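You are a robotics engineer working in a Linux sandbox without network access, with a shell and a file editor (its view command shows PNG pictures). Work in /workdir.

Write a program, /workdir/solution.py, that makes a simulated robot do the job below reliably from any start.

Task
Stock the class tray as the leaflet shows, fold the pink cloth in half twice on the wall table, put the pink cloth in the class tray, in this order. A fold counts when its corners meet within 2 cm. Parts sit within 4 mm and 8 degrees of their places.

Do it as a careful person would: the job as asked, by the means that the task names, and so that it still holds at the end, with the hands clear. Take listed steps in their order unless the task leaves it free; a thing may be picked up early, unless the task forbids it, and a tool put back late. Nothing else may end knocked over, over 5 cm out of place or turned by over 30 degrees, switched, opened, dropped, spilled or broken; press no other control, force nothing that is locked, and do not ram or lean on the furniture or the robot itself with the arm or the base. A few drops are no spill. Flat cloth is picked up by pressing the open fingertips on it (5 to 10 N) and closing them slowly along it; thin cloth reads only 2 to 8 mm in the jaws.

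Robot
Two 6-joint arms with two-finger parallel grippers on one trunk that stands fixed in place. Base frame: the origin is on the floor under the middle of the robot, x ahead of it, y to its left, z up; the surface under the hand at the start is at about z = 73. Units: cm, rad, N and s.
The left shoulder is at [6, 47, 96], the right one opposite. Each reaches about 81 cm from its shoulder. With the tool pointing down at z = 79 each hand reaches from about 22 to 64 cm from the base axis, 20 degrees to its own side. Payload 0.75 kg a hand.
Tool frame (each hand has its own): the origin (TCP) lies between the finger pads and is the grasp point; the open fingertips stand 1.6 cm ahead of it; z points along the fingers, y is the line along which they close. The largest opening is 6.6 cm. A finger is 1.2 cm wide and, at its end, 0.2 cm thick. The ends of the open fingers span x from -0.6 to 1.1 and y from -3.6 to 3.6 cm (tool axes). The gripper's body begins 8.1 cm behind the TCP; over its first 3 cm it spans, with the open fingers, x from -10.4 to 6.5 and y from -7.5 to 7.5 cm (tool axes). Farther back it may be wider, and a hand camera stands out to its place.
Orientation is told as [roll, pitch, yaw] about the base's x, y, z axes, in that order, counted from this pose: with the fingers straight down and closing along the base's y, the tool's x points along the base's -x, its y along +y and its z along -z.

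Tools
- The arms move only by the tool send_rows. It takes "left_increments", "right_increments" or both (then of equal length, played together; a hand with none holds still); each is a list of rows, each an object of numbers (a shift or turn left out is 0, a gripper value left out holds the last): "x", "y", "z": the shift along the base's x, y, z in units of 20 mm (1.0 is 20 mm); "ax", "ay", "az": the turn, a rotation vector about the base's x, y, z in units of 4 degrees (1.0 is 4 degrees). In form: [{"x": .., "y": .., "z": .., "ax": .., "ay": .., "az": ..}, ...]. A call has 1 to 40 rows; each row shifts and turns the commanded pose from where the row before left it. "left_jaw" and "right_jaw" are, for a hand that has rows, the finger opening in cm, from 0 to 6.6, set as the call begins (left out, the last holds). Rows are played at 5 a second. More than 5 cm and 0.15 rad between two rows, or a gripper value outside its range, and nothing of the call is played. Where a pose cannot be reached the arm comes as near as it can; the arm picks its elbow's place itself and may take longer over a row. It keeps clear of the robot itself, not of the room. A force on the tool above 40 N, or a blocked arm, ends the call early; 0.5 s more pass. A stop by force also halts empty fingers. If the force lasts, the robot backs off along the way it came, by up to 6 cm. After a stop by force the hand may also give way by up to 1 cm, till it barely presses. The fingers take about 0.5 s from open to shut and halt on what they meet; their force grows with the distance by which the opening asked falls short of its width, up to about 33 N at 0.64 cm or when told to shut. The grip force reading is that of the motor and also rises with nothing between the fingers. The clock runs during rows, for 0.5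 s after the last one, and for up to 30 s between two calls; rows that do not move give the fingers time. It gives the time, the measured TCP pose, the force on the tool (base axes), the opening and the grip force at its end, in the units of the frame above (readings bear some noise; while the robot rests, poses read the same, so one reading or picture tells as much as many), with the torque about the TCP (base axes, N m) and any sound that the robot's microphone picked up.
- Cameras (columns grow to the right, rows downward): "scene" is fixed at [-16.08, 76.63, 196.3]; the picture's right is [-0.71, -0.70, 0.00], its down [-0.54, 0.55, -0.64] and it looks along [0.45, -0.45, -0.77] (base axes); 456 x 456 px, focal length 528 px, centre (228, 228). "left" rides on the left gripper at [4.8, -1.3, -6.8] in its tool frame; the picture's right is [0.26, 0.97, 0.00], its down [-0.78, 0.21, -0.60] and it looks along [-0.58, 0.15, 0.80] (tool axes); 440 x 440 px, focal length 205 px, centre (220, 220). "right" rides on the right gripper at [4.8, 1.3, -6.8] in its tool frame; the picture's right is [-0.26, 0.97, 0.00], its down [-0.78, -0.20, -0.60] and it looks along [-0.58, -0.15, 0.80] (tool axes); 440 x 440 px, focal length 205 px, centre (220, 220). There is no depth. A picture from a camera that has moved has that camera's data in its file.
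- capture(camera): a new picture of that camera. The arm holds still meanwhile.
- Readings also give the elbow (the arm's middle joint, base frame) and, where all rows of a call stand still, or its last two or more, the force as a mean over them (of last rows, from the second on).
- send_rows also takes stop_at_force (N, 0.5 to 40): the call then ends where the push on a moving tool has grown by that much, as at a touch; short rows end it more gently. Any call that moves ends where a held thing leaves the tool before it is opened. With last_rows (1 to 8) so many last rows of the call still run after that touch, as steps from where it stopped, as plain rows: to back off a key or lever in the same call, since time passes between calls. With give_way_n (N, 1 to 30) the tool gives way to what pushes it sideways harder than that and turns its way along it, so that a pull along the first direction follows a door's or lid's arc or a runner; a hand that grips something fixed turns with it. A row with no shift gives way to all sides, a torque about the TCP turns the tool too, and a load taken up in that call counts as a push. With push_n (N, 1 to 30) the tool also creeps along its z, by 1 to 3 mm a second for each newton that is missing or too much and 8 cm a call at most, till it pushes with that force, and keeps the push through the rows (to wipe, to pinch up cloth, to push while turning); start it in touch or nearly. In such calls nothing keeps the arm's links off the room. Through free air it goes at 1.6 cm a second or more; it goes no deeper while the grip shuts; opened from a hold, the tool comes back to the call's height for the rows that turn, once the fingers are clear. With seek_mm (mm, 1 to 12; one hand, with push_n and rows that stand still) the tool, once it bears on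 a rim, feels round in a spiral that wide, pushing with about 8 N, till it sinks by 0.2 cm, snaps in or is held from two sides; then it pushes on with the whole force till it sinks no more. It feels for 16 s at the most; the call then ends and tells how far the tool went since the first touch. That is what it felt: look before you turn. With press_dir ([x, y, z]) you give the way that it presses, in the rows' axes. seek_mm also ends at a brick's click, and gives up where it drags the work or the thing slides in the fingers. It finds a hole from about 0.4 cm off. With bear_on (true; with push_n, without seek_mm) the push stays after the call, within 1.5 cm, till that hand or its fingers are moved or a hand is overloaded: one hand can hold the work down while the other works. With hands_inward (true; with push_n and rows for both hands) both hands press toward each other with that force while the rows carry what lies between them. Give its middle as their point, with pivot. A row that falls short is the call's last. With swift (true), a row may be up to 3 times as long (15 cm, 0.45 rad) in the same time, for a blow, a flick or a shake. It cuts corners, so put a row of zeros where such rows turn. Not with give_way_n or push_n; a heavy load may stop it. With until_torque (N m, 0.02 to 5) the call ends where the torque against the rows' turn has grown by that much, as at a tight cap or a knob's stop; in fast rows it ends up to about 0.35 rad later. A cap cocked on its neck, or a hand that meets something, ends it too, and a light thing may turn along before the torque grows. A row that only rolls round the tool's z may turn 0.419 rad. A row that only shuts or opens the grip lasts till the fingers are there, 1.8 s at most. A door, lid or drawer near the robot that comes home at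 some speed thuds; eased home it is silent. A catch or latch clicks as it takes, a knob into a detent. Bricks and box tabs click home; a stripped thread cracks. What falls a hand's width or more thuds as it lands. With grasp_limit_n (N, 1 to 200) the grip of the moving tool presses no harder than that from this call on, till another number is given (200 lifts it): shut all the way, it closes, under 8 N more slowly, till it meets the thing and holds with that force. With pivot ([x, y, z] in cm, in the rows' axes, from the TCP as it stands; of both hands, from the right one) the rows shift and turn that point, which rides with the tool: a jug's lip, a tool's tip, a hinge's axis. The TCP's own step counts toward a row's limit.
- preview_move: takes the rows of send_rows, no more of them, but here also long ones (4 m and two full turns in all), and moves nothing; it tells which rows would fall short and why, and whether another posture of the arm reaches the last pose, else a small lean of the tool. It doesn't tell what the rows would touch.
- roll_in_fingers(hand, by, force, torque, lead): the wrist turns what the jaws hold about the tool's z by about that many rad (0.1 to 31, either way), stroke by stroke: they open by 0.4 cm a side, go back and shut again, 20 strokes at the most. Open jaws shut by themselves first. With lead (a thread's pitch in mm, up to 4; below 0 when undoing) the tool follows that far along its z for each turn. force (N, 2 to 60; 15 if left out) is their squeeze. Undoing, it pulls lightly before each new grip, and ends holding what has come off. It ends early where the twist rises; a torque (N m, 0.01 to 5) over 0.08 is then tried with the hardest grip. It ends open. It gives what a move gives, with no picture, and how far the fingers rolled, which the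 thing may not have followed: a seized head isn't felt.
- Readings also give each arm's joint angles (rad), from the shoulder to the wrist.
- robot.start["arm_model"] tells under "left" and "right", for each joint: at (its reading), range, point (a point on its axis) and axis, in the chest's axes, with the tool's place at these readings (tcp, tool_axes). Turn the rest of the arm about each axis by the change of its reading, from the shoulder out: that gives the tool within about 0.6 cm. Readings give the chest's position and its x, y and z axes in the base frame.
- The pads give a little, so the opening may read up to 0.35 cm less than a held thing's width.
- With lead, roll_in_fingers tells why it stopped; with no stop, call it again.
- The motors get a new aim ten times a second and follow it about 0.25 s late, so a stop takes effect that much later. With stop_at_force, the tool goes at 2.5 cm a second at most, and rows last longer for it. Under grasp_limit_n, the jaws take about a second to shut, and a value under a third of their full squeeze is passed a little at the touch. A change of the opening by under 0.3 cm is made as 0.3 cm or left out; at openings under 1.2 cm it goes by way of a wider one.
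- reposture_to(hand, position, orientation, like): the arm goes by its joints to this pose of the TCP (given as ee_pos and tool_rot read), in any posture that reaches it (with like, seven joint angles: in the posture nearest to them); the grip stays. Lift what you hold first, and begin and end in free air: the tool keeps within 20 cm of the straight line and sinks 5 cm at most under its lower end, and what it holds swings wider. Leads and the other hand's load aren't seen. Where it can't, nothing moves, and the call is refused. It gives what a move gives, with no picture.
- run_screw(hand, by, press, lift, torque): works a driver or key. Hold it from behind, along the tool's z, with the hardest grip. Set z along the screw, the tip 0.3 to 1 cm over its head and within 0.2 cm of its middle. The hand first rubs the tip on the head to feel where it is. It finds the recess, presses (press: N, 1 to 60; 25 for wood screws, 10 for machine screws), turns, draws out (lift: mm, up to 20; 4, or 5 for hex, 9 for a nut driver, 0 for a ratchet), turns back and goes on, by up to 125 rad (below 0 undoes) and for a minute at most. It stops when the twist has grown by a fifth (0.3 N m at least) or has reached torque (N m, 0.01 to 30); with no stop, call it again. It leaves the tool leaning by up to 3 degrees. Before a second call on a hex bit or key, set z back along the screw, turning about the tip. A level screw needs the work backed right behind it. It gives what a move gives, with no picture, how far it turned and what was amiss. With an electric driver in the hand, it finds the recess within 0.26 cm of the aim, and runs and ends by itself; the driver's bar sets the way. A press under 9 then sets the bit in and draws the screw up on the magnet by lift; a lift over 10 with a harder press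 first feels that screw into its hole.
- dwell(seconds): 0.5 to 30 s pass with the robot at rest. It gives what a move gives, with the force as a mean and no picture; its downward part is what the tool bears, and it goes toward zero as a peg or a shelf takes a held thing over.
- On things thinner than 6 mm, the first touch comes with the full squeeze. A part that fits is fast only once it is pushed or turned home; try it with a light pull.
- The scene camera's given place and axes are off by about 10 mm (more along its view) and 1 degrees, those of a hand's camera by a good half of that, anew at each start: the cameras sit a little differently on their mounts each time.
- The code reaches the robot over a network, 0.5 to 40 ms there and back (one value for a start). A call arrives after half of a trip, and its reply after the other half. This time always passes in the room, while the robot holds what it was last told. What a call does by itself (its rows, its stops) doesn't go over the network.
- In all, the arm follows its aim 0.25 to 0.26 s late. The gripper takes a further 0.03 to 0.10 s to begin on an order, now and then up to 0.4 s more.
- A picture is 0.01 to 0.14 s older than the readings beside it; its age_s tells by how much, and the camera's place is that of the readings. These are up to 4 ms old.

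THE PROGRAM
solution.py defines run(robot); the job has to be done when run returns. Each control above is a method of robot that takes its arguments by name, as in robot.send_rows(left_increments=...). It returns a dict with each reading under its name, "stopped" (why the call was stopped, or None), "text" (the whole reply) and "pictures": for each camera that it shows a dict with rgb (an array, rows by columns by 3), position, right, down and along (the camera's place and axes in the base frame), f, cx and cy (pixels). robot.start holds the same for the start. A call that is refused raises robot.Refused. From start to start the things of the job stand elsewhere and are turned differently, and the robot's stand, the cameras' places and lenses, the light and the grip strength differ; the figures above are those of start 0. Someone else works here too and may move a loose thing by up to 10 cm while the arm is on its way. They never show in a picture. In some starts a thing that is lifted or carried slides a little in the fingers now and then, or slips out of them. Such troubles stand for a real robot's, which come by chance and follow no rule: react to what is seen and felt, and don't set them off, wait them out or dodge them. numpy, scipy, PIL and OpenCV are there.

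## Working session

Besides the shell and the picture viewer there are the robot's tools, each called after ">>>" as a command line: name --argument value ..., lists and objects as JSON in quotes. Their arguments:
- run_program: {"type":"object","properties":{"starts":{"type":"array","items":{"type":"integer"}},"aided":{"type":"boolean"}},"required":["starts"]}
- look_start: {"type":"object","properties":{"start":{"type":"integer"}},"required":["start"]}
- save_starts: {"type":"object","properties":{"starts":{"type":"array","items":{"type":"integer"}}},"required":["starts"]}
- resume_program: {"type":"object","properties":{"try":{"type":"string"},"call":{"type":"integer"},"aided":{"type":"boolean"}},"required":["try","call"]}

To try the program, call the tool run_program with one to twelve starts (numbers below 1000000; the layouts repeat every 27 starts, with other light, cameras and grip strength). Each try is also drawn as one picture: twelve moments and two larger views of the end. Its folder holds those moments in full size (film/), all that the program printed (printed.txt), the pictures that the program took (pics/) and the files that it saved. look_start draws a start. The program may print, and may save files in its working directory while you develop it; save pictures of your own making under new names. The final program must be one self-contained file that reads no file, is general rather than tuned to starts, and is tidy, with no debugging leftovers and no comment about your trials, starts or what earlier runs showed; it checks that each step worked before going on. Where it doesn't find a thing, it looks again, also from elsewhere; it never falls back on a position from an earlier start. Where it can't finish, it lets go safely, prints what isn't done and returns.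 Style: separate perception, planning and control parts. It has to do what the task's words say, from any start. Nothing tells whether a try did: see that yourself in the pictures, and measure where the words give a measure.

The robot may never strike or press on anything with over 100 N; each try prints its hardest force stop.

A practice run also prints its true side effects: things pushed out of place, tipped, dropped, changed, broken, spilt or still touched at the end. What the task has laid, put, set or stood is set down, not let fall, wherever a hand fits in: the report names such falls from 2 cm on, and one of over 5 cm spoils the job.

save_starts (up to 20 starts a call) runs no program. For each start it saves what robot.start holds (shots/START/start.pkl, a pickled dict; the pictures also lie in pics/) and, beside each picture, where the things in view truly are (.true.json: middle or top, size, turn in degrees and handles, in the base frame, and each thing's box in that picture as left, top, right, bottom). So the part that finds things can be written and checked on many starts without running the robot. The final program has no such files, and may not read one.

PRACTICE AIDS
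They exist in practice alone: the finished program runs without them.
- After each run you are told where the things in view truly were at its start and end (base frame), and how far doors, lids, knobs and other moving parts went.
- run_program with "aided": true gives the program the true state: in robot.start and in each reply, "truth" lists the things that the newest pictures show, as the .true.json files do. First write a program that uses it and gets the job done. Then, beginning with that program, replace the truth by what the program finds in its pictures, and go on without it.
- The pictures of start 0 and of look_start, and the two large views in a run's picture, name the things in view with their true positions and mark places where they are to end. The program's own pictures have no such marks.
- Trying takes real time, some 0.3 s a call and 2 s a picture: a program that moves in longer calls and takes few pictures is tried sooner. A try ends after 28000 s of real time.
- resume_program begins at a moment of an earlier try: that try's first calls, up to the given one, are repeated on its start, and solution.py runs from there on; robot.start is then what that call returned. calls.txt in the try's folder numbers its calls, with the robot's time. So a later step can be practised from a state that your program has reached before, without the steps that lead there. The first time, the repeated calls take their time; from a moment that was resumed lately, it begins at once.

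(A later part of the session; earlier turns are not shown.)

```bash
cd /workdir; cat src/c_cloth.py; grep -n "P .*stow\|stowed\|TROUBLE" runs/097_start4{59,61,62,63,64,65,66,67,68,69,70}/out.txt | cut -c1-260
```

```text
# ======================================================================================
# Perception: the cloth, and the arms' joint offsets from its edges
# ======================================================================================

CLOTH_Z = TABLE_Z + 0.12


def cloth_mask(view, least=1500):
    red, blue = chroma(view.rgb)
    pink = (red > 0.28) & (red < 1.15) & (blue > 0.02) & (blue < red * 0.85) & (view.rgb[..., 0] > 55)
    mask = cv2.morphologyEx(pink.astype(np.uint8), cv2.MORPH_OPEN, np.ones((3, 3)))
    _, labels, stats, _ = cv2.connectedComponentsWithStats(mask)
    return (mask & (stats[:, cv2.CC_STAT_AREA] >= least)[labels]).astype(np.uint8)


def cloth_outline(view):
    """Pixels on the cloth's outline, with the outward normals."""
    pixels, normals = [np.zeros((0, 2))], [np.zeros((0, 2))]
    for contour in cv2.findContours(cloth_mask(view), cv2.RETR_EXTERNAL, cv2.CHAIN_APPROX_NONE)[0]:
        line = contour[:, 0].astype(float)
        along = unit(np.roll(line, -5, 0) - np.roll(line, 5, 0))
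        pixels.append(line[::4])
        normals.append((along[:, ::-1] * [-1, 1])[::4])
    pixels, normals = np.vstack(pixels), np.vstack(normals)
    seen = view.sees(pixels) & view.sees(pixels + 4 * normals)
    pixels, normals = pixels[seen], normals[seen]
    if not len(pixels):
        return pixels, normals
    profiles = view.profiles(pixels, normals, 3)
    offsets, strength = peaks(rises(profiles[..., 1] - profiles[..., 0]))
    inside, outside = profiles[:, 0], profiles[:, -1]
    clean = (strength > 5) & (outside.mean(1) > 0.4 * inside.mean(1)) & (chroma(outside)[0] < 0.62 * chroma(inside)[0])
    return (pixels + normals * offsets[:, None])[clean], normals[clean]


def table_gains(views):
    """Colour gains that make the table top round the cloth neutral."""
    colours = []
    for view in views:
        pixels, normals = cloth_outline(view)
        colours.append(view.sample(pixels + 5 * normals))
    colours = np.vstack(colours)
    return 1 / np.median(colours / colours.mean(1, keepdims=True), 0)


def find_offsets(camera, views):
    """The joint offsets that make the open cloth's four edges agree in all views, and its corners."""
    outlines = [cloth_outline(view) for view in views]
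    points = [view.on_level(pixels, CLOTH_Z) for view, (pixels, _) in zip(views, outlines)]
    tangents = [unit(view.on_level(pixels + normals[:, ::-1] * [-1, 1], CLOTH_Z) - p)
                for view, (pixels, normals), p in zip(views, outlines, points)]
    facing = np.concatenate([np.arctan2(t[:, 0], -t[:, 1]) for t in tangents])
    if len(facing) < 200:
        raise Trouble("the cloth is not in sight")
    yaw = np.angle(np.exp(4j * facing).sum()) / 4
    sides = np.round((facing - yaw) / (pi / 2)).astype(int) % 4
    usable = np.cos(4 * (facing - yaw)) > 0.3
    if min(np.bincount(sides[usable], minlength=4)) < 10:
        raise Trouble("an edge of the cloth is not in sight")
    points = np.vstack(points)
    middle = np.median(points, 0)
    ranges = np.concatenate([norm(v.on_level(o[0], CLOTH_Z) - v.camera.p, axis=1) for v, o in zip(views, outlines)])
    angles = yaw + np.arange(4) * pi / 2
    spans = [np.median((points[usable & (sides == k)] - middle) @ heading(angles[k])) for k in range(4)]

    def misses(x):
        for view in views:
            camera.place(view, x[:6])
        flat = np.vstack([view.on_level(pixels, CLOTH_Z) for view, (pixels, _) in zip(views, outlines)]) - middle
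        across = flat[:, 0] * np.cos(x[6:10])[sides] + flat[:, 1] * np.sin(x[6:10])[sides] - x[10:][sides]
        return (across * views[0].f / ranges)[usable]

    x = np.r_[np.zeros(6), angles, spans]
    stiffness = np.r_[200, 60, 60, 60, 60, 20, np.full(4, 1.0), np.full(4, 0.01)]
    start = x.copy()
    for scale in (12, 6, 3, 1.5, 0.8, 0.8):
        now = misses(x)
        slopes = np.stack([(misses(x + 1e-4 * e) - now) / 1e-4 for e in np.eye(14)], 1)
        x += robust_step(slopes, -now, np.ones(len(now)), scale, stiffness, start - x)
    lines = np.c_[np.cos(x[6:10]), np.sin(x[6:10])]
    corners = [np.r_[np.linalg.solve(lines[[k - 1, k]], x[10:][[k - 1, k]]), 0] + middle for k in range(4)]
    return x[:6], np.array(corners)


def waist_offsets(shoulders, corners):
    """The turn of each arm about its waist that makes both see the cloth in the same place, and how far they still differ."""
    left, right = corners
    right = min((np.roll(right, k, 0) for k in range(4)), key=lambda c: norm(c - left))
    swing = np.transpose([way * np.cross(UP, c - shoulder)[:, :2].ravel() for way, shoulder, c in zip((1, -1), shoulders, (left, right))])
    apart = (right - left)[:, :2].ravel()
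    turns = robust_step(swing, apart, np.ones(8), 0.2, [1.0, 1.0], np.zeros(2))
    return turns, abs(apart - swing @ turns).max()


def find_all_offsets(cameras, shots, widths):
    """Each arm's joint offsets and true views, from its shots of the cloth: (picture, read tool pose, joint angles)."""
    offsets, views, corners = [], [], []
    for camera, own, width in zip(cameras, shots, widths):
        pictures, tools, angles = zip(*own)
        camera.find_mount(pictures, tools, width)
        camera.gains = np.ones(3)
        camera.gains = table_gains([camera.view(picture, q, 0, width) for picture, q in zip(pictures, angles)])
        views.append([camera.view(picture, q, 0, width) for picture, q in zip(pictures, angles)])
        for found, result in zip((offsets, corners), find_offsets(camera, views[-1])):
            found.append(result)
    turns, disagreement = waist_offsets([camera.kinematics.shoulder for camera in cameras], corners)
    if not disagreement < 1.2:
        raise Trouble("the two hands' cameras do not agree on where the cloth is")
    for camera, own, turn, own_views in zip(cameras, offsets, turns, views):
        own[0] = turn * camera.kinematics.sign
        for view in own_views:
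            camera.place(view, own)
    return offsets, views


def edge_points(views):
    """Points on the cloth's outline on the table, with their outward directions."""
    points, facing = [], []
    for view in views:
        pixels, normals = cloth_outline(view)
        flat = view.on_level(pixels, CLOTH_Z)
        along = unit(view.on_level(pixels + normals[:, ::-1] * [-1, 1], CLOTH_Z) - flat)
        points.append(flat)
        facing.append(np.cross(UP, along))
    return np.vstack(points), np.vstack(facing)


def find_cloth(views, beyond=0.0, depth=np.nan):
    """The corners, anticlockwise from the near right one, from the outline beyond this x; not a number where an edge is not seen.

    The cloth's depth, if given, stands in for its near edge.
    """
    points, facing = edge_points(views)
    points, facing = points[points[:, 0] > beyond], facing[points[:, 0] > beyond]
    lines = np.full((4, 3), np.nan)
    yaw = np.angle(np.exp(4j * np.arctan2(facing[:, 1], facing[:, 0])).sum()) / 4
    for k in range(4):
        normal = heading(yaw + pi + k * pi / 2)
        along, side = np.cross(UP, normal), points[facing @ normal > 0.87]
        if len(side) >= 6:
            middle = np.median(side, 0)
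            shift, slope = robust_step(np.c_[np.ones(len(side)), (side - middle) @ along], (side - middle) @ normal,
                                       np.ones(len(side)), 0.15, [0.01, 3.0], np.zeros(2))
            normal = normal - slope * along
            lines[k] = normal[0], normal[1], -normal @ middle - shift
    if np.isnan(lines[0, 0]):
        lines[0] = -lines[2] - [0, 0, depth]
    meetings = np.cross(lines, np.roll(lines, -1, 0))
    return np.c_[meetings[:, :2] / meetings[:, 2:], np.full(4, CLOTH_Z)]


def far_corner(view, near, side):
    """The far corner, on the left (side 1) or the right (-1), of cloth that lies near a point; the point itself if there is none.

    A corner that is out of sight is placed by the edges that run toward it.
    """
    rows, columns = np.nonzero(cloth_mask(view) & view.free)
    points, mirror = view.on_level(np.c_[columns, rows], CLOTH_Z), np.array([1, side, 1])
    points = points[norm(points - near, axis=1) < 6]
    if not len(points):
        return near
    outermost = points[np.argmax(points @ [1, side, 0])]
    reach = 1.6 if view.sees(view.project(outermost + 0.2 * circle(4))).all() else 4.0
    return mirror * (mirror * points[norm(points - outermost, axis=1) < reach]).max(0)


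def cloth_size(corners):
    """Its depth and its width."""
    sides = norm(np.roll(corners, -1, 0) - corners, axis=1)
    return (sides[:2] + sides[2:]) / 2


runs/097_start459/out.txt:53:P 202 stow 5.8 28.6 2.2 | 6.5 28.3 2.1 | 6.0 26.9 2.5 | 6.1 28.3 2.8 spread 1.7 0.25 tip [ 0.99 26.91 16.94]
runs/097_start459/out.txt:54:P 204 stow 6.2 7.1 0.4 | 7.0 6.9 0.3 | 6.8 6.4 0.2 | 6.4 6.5 0.4 spread 0.9 0.25 tip [-0.37 -6.24  1.37]
runs/097_start459/out.txt:57:stowed [-13.28  -9.33   0.85  -9.67   1.38   7.48 -13.47   8.  ] 53.7 -22.3 73.8 | 54.5 -22.5 73.7 | 54.3 -23.0 73.6 | 53.9 -22.9 73.8 spread 0.9
runs/097_start461/out.txt:53:P 203 stow 2.4 25.5 3.0 | 1.3 25.1 2.8 | 1.0 24.5 3.4 | 3.6 26.6 3.8 spread 3.4 0.24 tip [-1.94 26.91 17.33]
runs/097_start461/out.txt:54:P 205 stow 4.9 7.4 0.5 | 4.9 7.1 0.4 | 4.9 6.5 0.4 | 4.8 7.0 0.6 spread 0.9 0.24 tip [ 0.39 -6.16  1.38]
runs/097_start461/out.txt:57:stowed [-12.98  -9.91   1.2   -9.28   0.58   7.83 -13.45   7.3 ] 56.7 -17.0 73.7 | 56.7 -17.3 73.6 | 56.8 -17.9 73.6 | 56.7 -17.4 73.8 spread 0.9
runs/097_start462/out.txt:58:TROUBLE scoop
runs/097_start462/out.txt:66:TROUBLE scoop
runs/097_start462/out.txt:74:TROUBLE scoop
runs/097_start462/out.txt:82:P 271 stow 2.6 28.1 2.5 | 1.9 28.7 2.1 | 1.8 27.8 2.5 | 3.0 27.8 2.7 spread 1.5 0.22 tip [ 0.35 26.79 17.42]
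runs/097_start462/out.txt:83:P 273 stow 5.6 7.2 0.1 | 4.8 7.7 0.1 | 2.6 6.8 0.1 | 6.0 6.9 0.1 spread 3.4 0.22 tip [ 0.05 -6.22  1.6 ]
runs/097_start462/out.txt:86:stowed [-12.05 -10.96   2.73  -9.12  -0.05   8.08 -14.76   6.  ] 51.1 -24.2 73.6 | 50.3 -23.6 73.7 | 48.1 -24.6 73.6 | 51.5 -24.6 73.6 spread 3.4
runs/097_start463/out.txt:52:P 202 stow 3.1 29.5 2.2 | 2.6 29.3 2.0 | 3.2 28.5 2.6 | 3.5 29.7 2.6 spread 1.2 0.24 tip [-0.53 27.15 17.09]
runs/097_start463/out.txt:53:P 204 stow 5.0 8.2 0.4 | 4.7 8.3 0.4 | 4.8 7.6 0.3 | 5.3 8.0 0.5 spread 0.7 0.24 tip [ 0.05 -5.96  1.43]
runs/097_start463/out.txt:56:stowed [-13.37  -9.35   0.91  -8.76  -0.09   8.27 -14.66   7.9 ] 54.2 -21.7 73.7 | 53.8 -21.6 73.7 | 53.9 -22.3 73.6 | 54.4 -22.0 73.8 spread 0.7
runs/097_start464/out.txt:57:P 208 stow 2.2 27.1 2.5 | 1.6 25.7 2.8 | 0.9 24.9 3.0 | 3.1 27.8 2.9 spread 3.6 0.26 tip [-1.38 26.86 17.86]
runs/097_start464/out.txt:58:P 210 stow 4.3 8.4 0.2 | 4.4 7.8 0.2 | 3.9 7.6 0.1 | 4.9 8.1 0.3 spread 1.1 0.26 tip [ 0.07 -6.16  1.64]
runs/097_start464/out.txt:61:stowed [-13.15  -9.13   0.82  -8.59   0.41   8.48 -14.05   8.15] 56.7 -17.1 73.7 | 56.8 -17.7 73.7 | 56.3 -17.9 73.6 | 57.2 -17.4 73.8 spread 1.0
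runs/097_start465/out.txt:50:P 196 stow 2.0 29.7 2.9 | 2.4 29.4 3.2 | 2.3 27.3 3.5 | 2.1 29.7 3.5 spread 2.5 0.24 tip [-2.96 26.78 17.24]
runs/097_start465/out.txt:51:P 198 stow 3.9 8.7 0.6 | 4.2 8.3 0.5 | 4.5 7.9 0.4 | 4.0 8.3 0.7 spread 1.0 0.24 tip [ 0.72 -6.16  1.49]
runs/097_start465/out.txt:54:stowed [  1.41  10.31 -12.64   8.36 -10.83  -8.52   3.23  -7.2 ] 63.5 -25.6 73.8 | 63.8 -26.0 73.7 | 64.1 -26.4 73.6 | 63.6 -26.0 73.9 spread 1.0
runs/097_start466/out.txt:56:P 204 stow 4.4 29.2 2.3 | 4.1 28.9 2.0 | 4.5 27.7 3.8 | 4.4 29.3 3.0 spread 2.2 0.36 tip [ 1.   26.91 17.97]
runs/097_start466/out.txt:57:P 206 stow 4.8 9.6 0.4 | 4.5 9.7 0.4 | 4.4 9.1 0.3 | 4.8 9.0 0.5 spread 0.8 0.36 tip [-0.35 -6.16  1.46]
runs/097_start466/out.txt:60:stowed [-13.01  -9.62   1.31  -7.66  -0.98   9.58 -15.14   7.34] 53.2 -17.6 73.7 | 52.9 -17.5 73.7 | 52.8 -18.1 73.6 | 53.2 -18.3 73.8 spread 0.9
runs/097_start467/out.txt:57:P 210 stow 2.3 29.3 2.3 | 2.2 29.2 2.3 | 2.1 28.6 2.8 | 2.6 29.4 2.7 spread 0.9 0.27 tip [-0.64 26.94 17.38]
runs/097_start467/out.txt:58:P 212 stow 4.7 8.4 0.5 | 4.7 8.2 0.4 | 4.5 7.9 0.3 | 4.7 8.2 0.6 spread 0.6 0.27 tip [ 0.27 -6.13  1.35]
runs/097_start467/out.txt:61:stowed [-13.4   -9.9    0.86  -8.75  -0.39   8.41 -14.56   7.5 ] 50.0 -25.9 73.8 | 50.0 -26.0 73.7 | 49.8 -26.3 73.6 | 50.1 -26.1 73.9 spread 0.5
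runs/097_start468/out.txt:53:P 205 stow 3.8 28.5 2.3 | 3.2 28.3 2.3 | 3.6 27.7 2.9 | 4.0 28.7 2.8 spread 1.1 0.25 tip [-0.01 26.72 17.64]
runs/097_start468/out.txt:54:P 207 stow 5.4 8.9 0.5 | 4.7 8.9 0.4 | 5.0 8.2 0.4 | 5.6 8.6 0.5 spread 1.0 0.25 tip [-0.07 -6.18  1.47]
runs/097_start468/out.txt:57:stowed [-13.37  -9.4    0.79  -8.71  -0.21   8.58 -14.91   7.78] 54.6 -20.9 73.7 | 53.9 -20.9 73.6 | 54.2 -21.6 73.6 | 54.8 -21.2 73.7 spread 1.0
runs/097_start469/out.txt:58:P 208 stow 2.3 27.4 2.1 | 1.9 27.1 2.2 | 1.9 26.7 2.6 | 2.4 27.7 2.7 spread 1.1 0.26 tip [-0.14 26.97 17.82]
runs/097_start469/out.txt:59:P 210 stow 4.8 8.2 0.5 | 4.5 7.8 0.4 | 4.6 7.5 0.4 | 4.8 7.9 0.6 spread 0.7 0.27 tip [ 0.21 -6.22  1.51]
runs/097_start469/out.txt:62:stowed [-13.46  -9.52   0.98  -8.59  -0.58   8.51 -15.04   7.85] 55.8 -31.0 73.7 | 55.6 -31.4 73.6 | 55.7 -31.7 73.6 | 55.9 -31.3 73.8 spread 0.7
runs/097_start470/out.txt:54:P 205 stow 3.1 28.9 2.6 | 2.7 29.0 2.5 | 2.8 28.3 2.9 | 3.4 28.9 3.0 spread 0.9 0.24 tip [ 0.28 27.17 17.87]
runs/097_start470/out.txt:55:P 207 stow 5.5 7.5 0.1 | 4.7 7.8 0.1 | 1.9 7.0 0.1 | 5.6 7.2 0.2 spread 3.7 0.24 tip [-0.03 -6.12  1.42]
runs/097_start470/out.txt:58:stowed [-13.46  -9.29   1.25  -8.98   0.39   7.84 -14.47   8.14] 49.1 -18.9 73.6 | 48.3 -18.6 73.6 | 45.5 -19.4 73.6 | 49.2 -19.2 73.7 spread 3.7
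```

```bash
cd /workdir; cat src/b_view.py; cat exp/dbg.py exp/s3.py; ls runs/097_start460 | grep -v "^d[0-9]" | head -30; ls runs/097_start460/pics | head -100 | tr '\n' ' '
```

```text
# ======================================================================================
# Perception: pictures, edges and the hand cameras
# ======================================================================================

class View:
    """A picture with the camera's pose (axes: right, down, along) and the pixels that can be used."""

    def __init__(self, picture, gains=1.0):
        self.rgb = cv2.GaussianBlur(picture["rgb"].astype(np.float32), (0, 0), 0.7) * np.float32(gains)
        self.camera = Pose(picture["position"], np.c_[picture["right"], picture["down"], picture["along"]])
        self.f = picture["f"]
        self.centre = np.array([picture["cx"], picture["cy"]]) - 0.5
        self.free = np.zeros(self.rgb.shape[:2], np.uint8)
        self.free[3:-3, 3:-3] = 1
        self.q = self.tool = None

    def project(self, points):
        local = self.camera.local(points)
        return local[..., :2] / np.maximum(local[..., 2:], 0.05) * self.f + self.centre

    def rays(self, pixels):
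        flat = (np.asarray(pixels, float) - self.centre) / self.f
        return np.concatenate([flat, np.ones_like(flat[..., :1])], -1) @ self.camera.R.T

    def on_level(self, pixels, z):
        rays = self.rays(pixels)
        return self.camera.p + rays * ((z - self.camera.p[2]) / np.minimum(rays[..., 2:], -0.02))

    def sample(self, pixels, image=None, method=cv2.INTER_LINEAR):
        image = self.rgb if image is None else image
        grid = np.clip(pixels, -9, 999).astype(np.float32)
        if grid.size == 0:
            return np.zeros(grid.shape[:-1] + image.shape[2:], image.dtype)
        values = cv2.remap(image, grid.reshape(-1, grid.shape[-2], 2), None, method, borderMode=cv2.BORDER_REPLICATE)
        return values.reshape(grid.shape[:-1] + image.shape[2:])

    def sees(self, pixels):
        return self.sample(pixels, self.free, cv2.INTER_NEAREST) > 0

    def hide(self, points):
        """Leave out the pixels within the outline of these points."""
        if self.camera.local(points)[:, 2].min() > 0.5:
            cv2.fillConvexPoly(self.free, cv2.convexHull(self.project(points).astype(np.int32)), 0)

    def without(self, parts):
        view = copy(self)
        view.free = self.free.copy()
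        for part in parts:
            view.hide(part.hull(0.25))
        return view

    def normals(self, points, tangents, toward):
        """Pixels of edge points and the edges' normals in the picture, on the side of `toward`."""
        pixels = self.project(points)
        along = unit(self.project(points + 0.01 * tangents) - pixels)
        normals = np.c_[-along[:, 1], along[:, 0]]
        side = ((self.project(points + 0.01 * toward) - pixels) * normals).sum(1, keepdims=True)
        return pixels, np.where(side < 0, -normals, normals)

    def profiles(self, pixels, normals, reach, image=None):
        """The picture along each normal, at half-pixel steps from -reach - 1 to reach + 1."""
        steps = np.arange(-reach - 1, reach + 1.01, 0.5)
        line = pixels[:, None] + normals[:, None] * steps[:, None]
        beside = (normals[:, ::-1] * [-1, 1])[:, None]
        return sum(self.sample(line + k * beside, image) for k in (-1, 0, 1)) / 3

    def slopes(self, points, normals):
        """How many pixels each point moves along its normal for each cm that it shifts."""
        local = self.camera.local(points)
        depth = np.maximum(local[:, 2:], 0.5)
        inward = -(normals * local[:, :2]).sum(1, keepdims=True) / depth
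        return np.c_[normals, inward] * self.f / depth @ self.camera.R.T


def rises(profiles):
    return profiles[:, 2:] - profiles[:, :-2]


def peaks(scores, spread=None):
    """Offset (pixels) and height of the peak in each row of scores; `spread` favours near ones."""
    steps = (np.arange(scores.shape[1]) - (scores.shape[1] - 1) / 2) / 2
    weighted = scores if spread is None else scores * np.exp(-0.5 * (steps / spread) ** 2)
    best = np.argmax(weighted[:, 1:-1], 1) + 1
    before, at, after = (scores[np.arange(len(best)), best + k] for k in (-1, 0, 1))
    between = np.clip(0.5 * (before - after) / np.minimum(before - 2 * at + after, -1e-6), -1, 1)
    return steps[best] + 0.5 * between, at


def robust_step(slopes, misses, weights, scale, stiffness, pull):
    """The parameter step that explains the misses, with outliers damped and a spring toward `pull`."""
    step, spring = np.zeros(slopes.shape[1]), np.diag(np.square(stiffness))
    for width in (4 * scale, 2 * scale, scale, scale):
        w = weights / (1 + ((misses - slopes @ step) / width) ** 2)
        step = np.linalg.solve(slopes.T @ (slopes * w[:, None]) + spring, slopes.T @ (w * misses) + spring @ pull)
    return step


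def chroma(rgb):
    """Log ratios of red and of blue to green; they change little with the light's strength."""
    logs = np.log(rgb + np.float32(6))
    return logs[..., 0] - logs[..., 1], logs[..., 2] - logs[..., 1]


class HandCamera:
    """Knows where one hand's camera truly sits, from the sight of its own fingers."""

    FAR_EDGE, NEAR_EDGE = np.array([-0.352, 0.094, -1.0]), np.array([0.21, 0.413, -1.0])

    def __init__(self, kinematics):
        self.kinematics = kinematics
        self.told = self.mount = None
        self.gains = np.ones(3)

    @staticmethod
    def tip_corners(side, width):
        return (np.array([-0.192, side * (width / 2 + 0.01), 1.615]),
                np.array([0.775, side * (width / 2 + 0.01), 1.605]),
                np.array([0.775, side * (width / 2 + 0.236), 1.605]))

    def finger_edges(self, width):
        edges = []
        for side in (1, -1):
            far, inner, outer = self.tip_corners(side, width)
            far_edge, near_edge = self.FAR_EDGE * [1, side, 1], self.NEAR_EDGE * [1, side, 1]
            edges += [(far + t * far_edge, far_edge, [-1, 0, 0]) for t in np.linspace(0.3, 4.5, 12)]
            edges += [(outer + t * near_edge, near_edge, [1, 0, 0]) for t in np.linspace(0.3, 2.0, 8)]
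            edges += [(far + t * (inner - far), inner - far, [0, 0, 1]) for t in np.linspace(0.25, 0.75, 4)]
        return [np.array(column, float) for column in zip(*edges)]

    def find_mount(self, pictures, tools, width):
        """Fit the mount to the outline of the open fingers in pictures taken at the read tool poses."""
        views = [View(picture) for picture in pictures]
        mounts = [tool.inverse() @ view.camera for tool, view in zip(tools, views)]
        self.told = Pose(np.mean([m.p for m in mounts], 0), Rotation.from_matrix([m.R for m in mounts]).mean().as_matrix())
        view = views[0]
        brightness = np.median([v.rgb.mean(2) for v in views], 0).astype(np.float32)
        points, tangents, outward = self.finger_edges(width)
        error = np.zeros(6)
        for reach in (30, 30, 20, 12, 7, 4, 2, 2):
            view.camera = Pose(self.told.p + error[:3], rot(error[3:]) @ self.told.R)
            pixels, normals = view.normals(points, tangents, outward)
            misses, strength = peaks(rises(view.profiles(pixels, normals, reach, brightness)))
            slopes = -view.slopes(points, normals)
            slopes = np.c_[slopes, np.cross(points - view.camera.p, slopes)]
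            weights = np.clip((strength - 5) / 15, 0, 1) * view.sees(pixels)
            error += robust_step(slopes, misses, weights, max(0.3, reach / 3), [0.5] * 3 + [60] * 3, -error)
        self.mount = Pose(self.told.p + error[:3], rot(error[3:]) @ self.told.R)

    def view(self, picture, q, offsets, width):
        view = View(picture, self.gains)
        view.q = self.kinematics.inverse(view.camera @ self.told.inverse(), q)
        self.place(view, offsets)
        hidden = np.zeros_like(view.free)
        for side in (1, -1):
            far, inner, outer = self.tip_corners(side, width)
            flip = np.array([1, side, 1])
            bulge = outer + flip * np.array([[0.9, 1.8, -4.2], [1.3, 3.6, -4.6], [1.2, 5.5, -5.5], [-1.5, 5.5, -8.0]])
            outline = np.vstack([far, inner, outer, far + 9.5 * flip * self.FAR_EDGE, inner + [1.0, 0, -5.0], bulge])
            cv2.fillConvexPoly(hidden, cv2.convexHull(view.project(view.tool(outline)).astype(np.int32)), 1)
        view.free &= 1 - cv2.dilate(hidden, np.ones((7, 7), np.uint8))
        return view

    def place(self, view, offsets):
        view.tool = self.kinematics.forward(view.q + offsets)
        view.camera = view.tool @ self.mount


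import pickle,os,time
np.set_printoptions(precision=2,suppress=True,linewidth=170)
OUT=open('out.txt','w');G={}
def say(*a): print(*[f'{x:.2f}' if isinstance(x,float) else x for x in a],file=OUT,flush=True)
class Rec:
    def __init__(s,robot): s.r=robot; s.start=robot.start; s.Refused=robot.Refused; s.truth=robot.start.get('truth'); s.n=0; G['r']=s; s.t=0
    def __getattr__(s,name):
        def call(**k):
            if s.n>G.get('limit',900): raise RuntimeError('call limit')
            r=getattr(s.r,name)(**k); s.n+=1
            if name=='capture': s.truth=r.get('truth')
            else:
                s.t=r.get('t',s.t)
                if r.get('stopped'): say('STOP',s.n,r['stopped'][:200])
            return r
        return call
_look=Arm.look
def look(s):
    G['v']=v=_look(s);G['im']=None;return v
Arm.look=look
def canvas():
    if G.get('im') is None: G['im']=cv2.resize(np.clip(G['v'].rgb,0,255).astype(np.uint8)[...,::-1],None,fx=2,fy=2,interpolation=cv2.INTER_CUBIC)
    return G['im']
def dots(pts,col):
    v=G['v'];u=v.project(pts);im=canvas()
    for p in u[v.sees(u)]: cv2.circle(im,tuple(np.round((p*2+.5)*4).astype(int).tolist()),5,col,-1,cv2.LINE_AA,2)
    cv2.imwrite(f"d{G['r'].n:04d}.jpg",im[::-1,::-1],[cv2.IMWRITE_JPEG_QUALITY,92])
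def truth(name): return [t for t in G['r'].truth or [] if name in t['name']]
def dbg(arm,tag,part,*more):
    v=G['v'];G['part']=part
    pickle.dump(dict(rgb=v.rgb.astype(np.float16),cam=(v.camera.p,v.camera.R),tool=(v.tool.p,v.tool.R),free=v.free,f=v.f,part=part and (part.colour,part.centre,part.axis),tag=tag,truth=G['r'].truth),open(f"v{G['r'].n:04d}.pkl",'wb'))
    if part is None: return dots(np.array([[0,0,300.]]),(0,0,0))
    dots(part_outline(part,v.camera.p)[0],(0,255,0))
    t=G['t']=min(truth(part.kind.name),key=lambda t:norm(t['centre']-part.centre),default=None)
    say(' ',G['r'].n,tag,part.centre,f'fit {part.fit:.2f}',*more,*(('t-e',t['centre']-part.centre,t['tilt']) if t else ()))
def dbgtray(arm,tray):
    dots(tray.pose(tray.edges(tray.pose.local(G['v'].camera.p),G['room'].stocked)[0]),(0,0,255))
    T=[t for t in truth('class tray') if 'centre' in t]
    if T and G.get('t'):
        P=Pose([*T[0]['centre'][:2],73],rot_z(radians(T[0]['yaw']+90)))
        say('    REL',G['part'].kind.name,P.local(G['t']['centre'])-tray.pose.local(G['part'].centre),T[0]['centre'][:2],T[0]['yaw'],f'{tray.fit:.2f}')
def desc(m):
    if m.pose is None: return 'NONE'
    z=m.pose.R[:,2];return f"cost {m.cost:.1f} lean {degrees(acos(-z[2])):.0f} az {degrees(bearing(z)):.0f} open {m.opening:.1f}"
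real_run=run
def run(robot):
    robot=Rec(robot);t0=time.time()
    try: go(robot)
    except Exception:
        import traceback;say(traceback.format_exc()[-700:])
    say('end',robot.n,robot.t,time.time()-t0,time.process_time())
def own():
    t=truth('cloth');return np.array(t[0]['own_corners']) if t else None
def fm(c): return ' | '.join(' '.join(f'{v:.1f}' for v in p) for p in c)+f" spread {norm(c[:,None]-c,axis=2).max():.1f}"
def tcloth(): return None if own() is None else fm(own())
def dbgcloth(tag,c):
    ok=~np.isnan(c).any(1);dots(np.vstack([edge_points([G['v']])[0],[[0,0,300.]]]),(255,0,0))
    if ok.sum()>1: dots(np.vstack([np.linspace(a,b,30) for a,b in zip(c[ok],np.roll(c[ok],1,0))]),(0,255,0))
    say(' ',G['r'].n,tag,c[:,:2].ravel(),'T',tcloth())
def shot(tag,arm,O,goal=None):
    arm.look();dbg(None,tag,None);c=own();say('P',G['r'].n,tag,'' if c is None else fm(c-O),arm.width,'tip',arm.pose(TIP)-O,*(('miss',arm.pose.p-goal.p) if goal else ()))

def keep(st,*more):
    r=st.robot
    st.robot=st.left.robot=st.right.robot=None
    import types,sys
    m=sys.modules.setdefault(Station.__module__,types.ModuleType(Station.__module__));m.__dict__.update({k:v for k,v in globals().items() if isinstance(v,type)})
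    pickle.dump((st,more),open(f'state{r.n}.pkl','wb'));say('KEPT',r.n)
    st.robot=st.left.robot=st.right.robot=r
def restore(robot,src,again=False,at=-1):
    import glob,types,sys
    m=sys.modules.setdefault(Station.__module__,types.ModuleType(Station.__module__));m.__dict__.update({k:v for k,v in globals().items() if isinstance(v,type)})
    no=os.getcwd().split('start')[-1];f=sorted(glob.glob(f'/workdir/runs/{src}_start{no}/state*.pkl'))[at]
    st,more=pickle.load(open(f,'rb'));st.robot=st.left.robot=st.right.robot=robot;robot.n=int(f.split('state')[-1][:-4]);G['room']=st.room
    if again:
        robot.n=0
        for a in st.arms: a.take(robot.start);a.guess_aim(0.5)
    return st,*more
def go(robot):
    no=int(os.getcwd().split('start')[-1])
    G['cloth_only']=270<=no<1000;G['limit']=1100
    real_run(robot)
calls.txt
film
film.png
out.txt
pics
printed.txt
solution.py
000_left.json 000_left.png 000_right.json 000_right.png 000_scene.json 000_scene.png 005_left.json 005_left.png 007_left.json 007_left.png 009_left.json 009_left.png 012_left.json 012_left.png 014_left.json 014_left.png 017_left.json 017_left.png 019_left.json 019_left.png 023_right.json 023_right.png 025_right.json 025_right.png 027_right.json 027_right.png 030_right.json 030_right.png 032_right.json 032_right.png 035_right.json 035_right.png 037_right.json 037_right.png 041_left.json 041_left.png 043_left.json 043_left.png 045_left.json 045_left.png 047_left.json 047_left.png 050_left.json 050_left.png 052_left.json 052_left.png 055_left.json 055_left.png 059_right.json 059_right.png 061_right.json 061_right.png 063_right.json 063_right.png 066_right.json 066_right.png 068_right.json 068_right.png 071_right.json 071_right.png 073_right.json 073_right.png 077_left.json 077_left.png 079_left.json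 079_left.png 082_left.json 082_left.png 084_left.json 084_left.png 086_left.json 086_left.png 089_left.json 089_left.png 091_left.json 091_left.png 095_right.json 095_right.png 097_right.json 097_right.png 099_right.json 099_right.png 102_right.json 102_right.png 104_right.json 104_right.png 107_right.json 107_right.png 109_right.json 109_right.png 
```

```bash
cd /workdir; cat runs/097_start460/pics/005_left.json; head -5 runs/097_start460/calls.txt | cut -c1-300; cat src/a_head.py; cat mp.py
```

```text
{"position": [27.42, 15.43, 106.69], "right": [0.2868, 0.958, 0.0085], "down": [0.7719, -0.2362, 0.5903], "along": [0.5674, -0.1627, -0.8072], "f": 205.2, "cx": 220.0, "cy": 220.0, "age_s": 0.047}1 1.4 s reposture_to
2 3.1 s reposture_to
3 5.3 s send_rows
4 5.3 s capture
5 7.0 s send_rows
"""Stock the class tray as the leaflet shows, fold the pink cloth twice and lay it in the tray.

Units are cm and rad in the robot's base frame. The file has five parts: geometry, perception,
planning, control and the job itself.
"""
from collections import namedtuple
from contextlib import suppress
from copy import copy
from dataclasses import dataclass, replace
from functools import lru_cache
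from itertools import product
from math import acos, atan2, ceil, cos, degrees, hypot, pi, radians, sin

import cv2
import numpy as np
from numpy.linalg import norm
from scipy.ndimage import gaussian_filter1d
from scipy.spatial.transform import Rotation

TABLE_Z = 73.0
UP = np.array([0.0, 0.0, 1.0])
PAD = np.array([0.29, 0.0, 0.9])  # the middle of the finger pads in the tool's frame
TIP = np.array([0.29, 0.0, 1.6])  # the point between the fingertips


class Trouble(Exception):
    """A step did not work."""


# ======================================================================================
# Geometry
# ======================================================================================

def rot(vector):
    return cv2.Rodrigues(np.asarray(vector, float))[0]


def rot_vector(matrix):
    return Rotation.from_matrix(matrix).as_rotvec()


def rot_y(angle):
    return np.array([[cos(angle), 0, sin(angle)], [0, 1, 0], [-sin(angle), 0, cos(angle)]])


def rot_z(angle):
    return np.array([[cos(angle), -sin(angle), 0], [sin(angle), cos(angle), 0], [0, 0, 1]])


def unit(vectors):
    return vectors / np.maximum(norm(vectors, axis=-1, keepdims=True), 1e-9)


def wrap(angle):
    return (angle + pi) % (2 * pi) - pi


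def heading(angle):
    return np.array([cos(angle), sin(angle), 0.0])


def bearing(vector):
    return atan2(vector[1], vector[0])


class Pose:
    """A place p with axes R (columns). `a @ b` chains poses, `a(points)` maps points."""

    def __init__(self, p, R=np.eye(3)):
        self.p, self.R = np.array(p, float), np.array(R, float)

    def __matmul__(self, other):
        return Pose(self(other.p), self.R @ other.R)

    def __call__(self, points):
        return np.asarray(points, float) @ self.R.T + self.p

    def local(self, points):
        return (np.asarray(points, float) - self.p) @ self.R

    def inverse(self):
        return Pose(-self.p @ self.R, self.R.T)

    def shifted(self, shift):
        return Pose(self.p + shift, self.R)

    def turned(self, vector, about=None):
        about = self.p if about is None else about
        turn = rot(vector)
        return Pose(about + turn @ (self.p - about), turn @ self.R)

    def toward(self, other, share):
        turn = rot(rot_vector(other.R @ self.R.T) * share)
        return Pose(self.p + (other.p - self.p) * share, turn @ self.R)

    def gap(self, other):
        return norm(other.p - self.p), norm(rot_vector(other.R @ self.R.T))


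def tool_axes(azimuth, lean=0.0, roll=0.0):
    """Fingers down, leaning outward by `lean` toward `azimuth` and rolled about themselves."""
    return rot_z(azimuth) @ rot_y(pi - lean) @ rot_z(-roll)


class Kinematics:
    """One arm: waist, shoulder, elbow and a three-joint wrist."""

    UPPER_ARM, FOREARM, HAND = (5.955, 30.0), 30.0, 19.97
    LOW = np.array([-3.0, -1.78, 0.06, -3.0, -1.8, -3.0])
    HIGH = np.array([3.0, 1.2, 3.07, 3.0, 2.16, 3.0])

    def __init__(self, side):
        self.sign = 1 if side == "right" else -1
        self.shoulder = np.array([6.0, -47.0 * self.sign, 96.0])

    def joints(self, q):
        """The elbow, the wrist and the tool's pose."""
        upper = rot_z(self.sign * q[0]) @ rot_y(q[1])
        lower = upper @ rot_y(q[2])
        hand = lower @ rot_z(self.sign * q[3]) @ rot_y(q[4]) @ rot_z(self.sign * q[5])
        elbow = self.shoulder + upper @ [self.UPPER_ARM[0], 0, self.UPPER_ARM[1]]
        wrist = elbow + lower[:, 2] * self.FOREARM
        return elbow, wrist, Pose(wrist + hand[:, 2] * self.HAND, hand)

    def forward(self, q):
        return self.joints(q)[2]

    def wrist_range(self, pose):
        return norm(pose.p - self.HAND * pose.R[:, 2] - self.shoulder)

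    def inverse(self, pose, near=None):
        """The elbow-up joint angles of a pose; beyond reach, those of the stretched arm."""
        w = pose.p - self.HAND * pose.R[:, 2] - self.shoulder
        upper, bend = hypot(*self.UPPER_ARM), atan2(*self.UPPER_ARM)
        span = np.clip(norm(w), 5.0, upper + self.FOREARM - 1e-3)
        inner = acos((upper ** 2 + span ** 2 - self.FOREARM ** 2) / (2 * upper * span))
        q1 = atan2(hypot(w[0], w[1]), w[2]) - inner - bend
        q2 = acos((span ** 2 - upper ** 2 - self.FOREARM ** 2) / (2 * upper * self.FOREARM)) + bend
        m = (rot_z(bearing(w)) @ rot_y(q1 + q2)).T @ pose.R
        q3, q4, q5 = atan2(m[1, 2], m[0, 2]), acos(np.clip(m[2, 2], -1, 1)), atan2(m[2, 1], -m[2, 0])
        signs = np.array([self.sign, 1, 1, self.sign, 1, self.sign])
        both = signs * wrap(np.array([[bearing(w), q1, q2, q3, q4, q5],
                                      [bearing(w), q1, q2, q3 + pi, -q4, q5 + pi]]))
        if near is None:
            return both[0]
        return both[np.argmin(norm(both - near, axis=1))]

    def nudge(self, q, point, target, joints):
        """Small turns of three joints that bring a point of the tool to a target; if these can't, the first three."""
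        here, turns = self.forward(q)(point), np.zeros(6)
        levers = np.array([(self.forward(q + 1e-4 * joint)(point) - here) / 1e-4 for joint in np.eye(6)])
        if np.linalg.svd(levers[joints])[1][-1] < 6:
            joints = [0, 1, 2]
        for _ in range(2):
            turns[joints] += np.linalg.lstsq(levers[joints].T, target - self.forward(q + turns)(point), rcond=0.03)[0]
        return turns

    def reaches(self, pose, spare=1.0):
        q = self.inverse(pose)
        within = (q > self.LOW).all() and (q < self.HIGH).all()
        return within and self.wrist_range(pose) < hypot(*self.UPPER_ARM) + self.FOREARM - spare

    def weight_torques(self, q):
        """Rough torques (N m) of the arm's own weight about the shoulder and the elbow."""
        elbow, wrist, tool = self.joints(q)
        out = heading(self.sign * q[0])
        masses = ((0.7 * elbow + 0.3 * self.shoulder, 0.8), (0.35 * elbow + 0.65 * wrist, 0.73),
                  (0.55 * wrist + 0.45 * tool.p, 0.72))
        return np.array([sum(0.0981 * m * (p - joint) @ out for p, m in masses[first:])
                         for first, joint in enumerate((self.shoulder, elbow))])


class Box:
    def __init__(self, pose, low, high):
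        self.pose = Pose(pose((np.array(low) + high) / 2), pose.R)
        self.half = (np.array(high) - low) / 2
        self.centre, self.size = self.pose.p, norm(self.half)

    def distance(self, points):
        beyond = abs(self.pose.local(points)) - self.half
        return norm(np.maximum(beyond, 0), axis=-1) + np.minimum(beyond.max(-1), 0)


class Cylinder:
    def __init__(self, base, axis, radius, low, high, bore=-9.0):
        self.centre, self.axis, self.half = base + axis * (low + high) / 2, axis, (high - low) / 2
        self.radius, self.bore, self.size = radius, bore, hypot(radius, self.half)

    def distance(self, points):
        offsets = points - self.centre
        along = offsets @ self.axis
        off_axis = np.sqrt(np.maximum((offsets ** 2).sum(-1) - along ** 2, 0))
        side, end = np.maximum(off_axis - self.radius, self.bore - off_axis), abs(along) - self.half
        return np.hypot(np.maximum(side, 0), np.maximum(end, 0)) + np.minimum(np.maximum(side, end), 0)


def circle(count):
    angles = np.arange(count) * 2 * pi / count
    return np.c_[np.cos(angles), np.sin(angles), np.zeros(count)]


def across(axis):
    """Two directions square to the axis and to each other."""
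    first = unit(np.cross(axis, [1, 0, 0] if abs(axis[0]) < 0.7 else [0, 1, 0]))
    return np.array([first, np.cross(axis, first)])


def inset(points, corners):
    """How far points lie inside the anticlockwise corners."""
    inward = np.cross(UP, unit(np.roll(corners, -1, 0) - corners))
    return ((points[:, None] - corners) * inward).sum(2).min(1)


"""montage of a try's own pictures: mp.py cols size run:index(neg from the end) ..."""
import sys,glob,cv2,numpy as np,os
cols,size=int(sys.argv[1]),int(sys.argv[2]);T=[]
for a in sys.argv[3:]:
    run,idx=a.split(':');F=sorted(glob.glob(f'runs/{run}/pics/*.png')+glob.glob(f'runs/{run}/pics/*.jpg'),key=lambda f:int(os.path.basename(f).split('_')[0]))
    for i in eval(f'[{idx}]'):
        im=cv2.resize(cv2.imread(F[i])[::-1,::-1],(size,size),interpolation=cv2.INTER_CUBIC)
        cv2.putText(im,run[-4:]+' '+os.path.basename(F[i])[:-4],(3,16),0,0.55,(0,255,255),2);T.append(im)
while len(T)%cols: T.append(T[0]*0)
cv2.imwrite('v/m.png',np.vstack([np.hstack(T[i:i+cols]) for i in range(0,len(T),cols)]))
```

```bash
cd /workdir; python mp.py 5 300 097_start460:3,4,5,6,7,8,9,10,11,12,13,14,15,16 2>&1 | tail -3
```

```text
(no output)
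```

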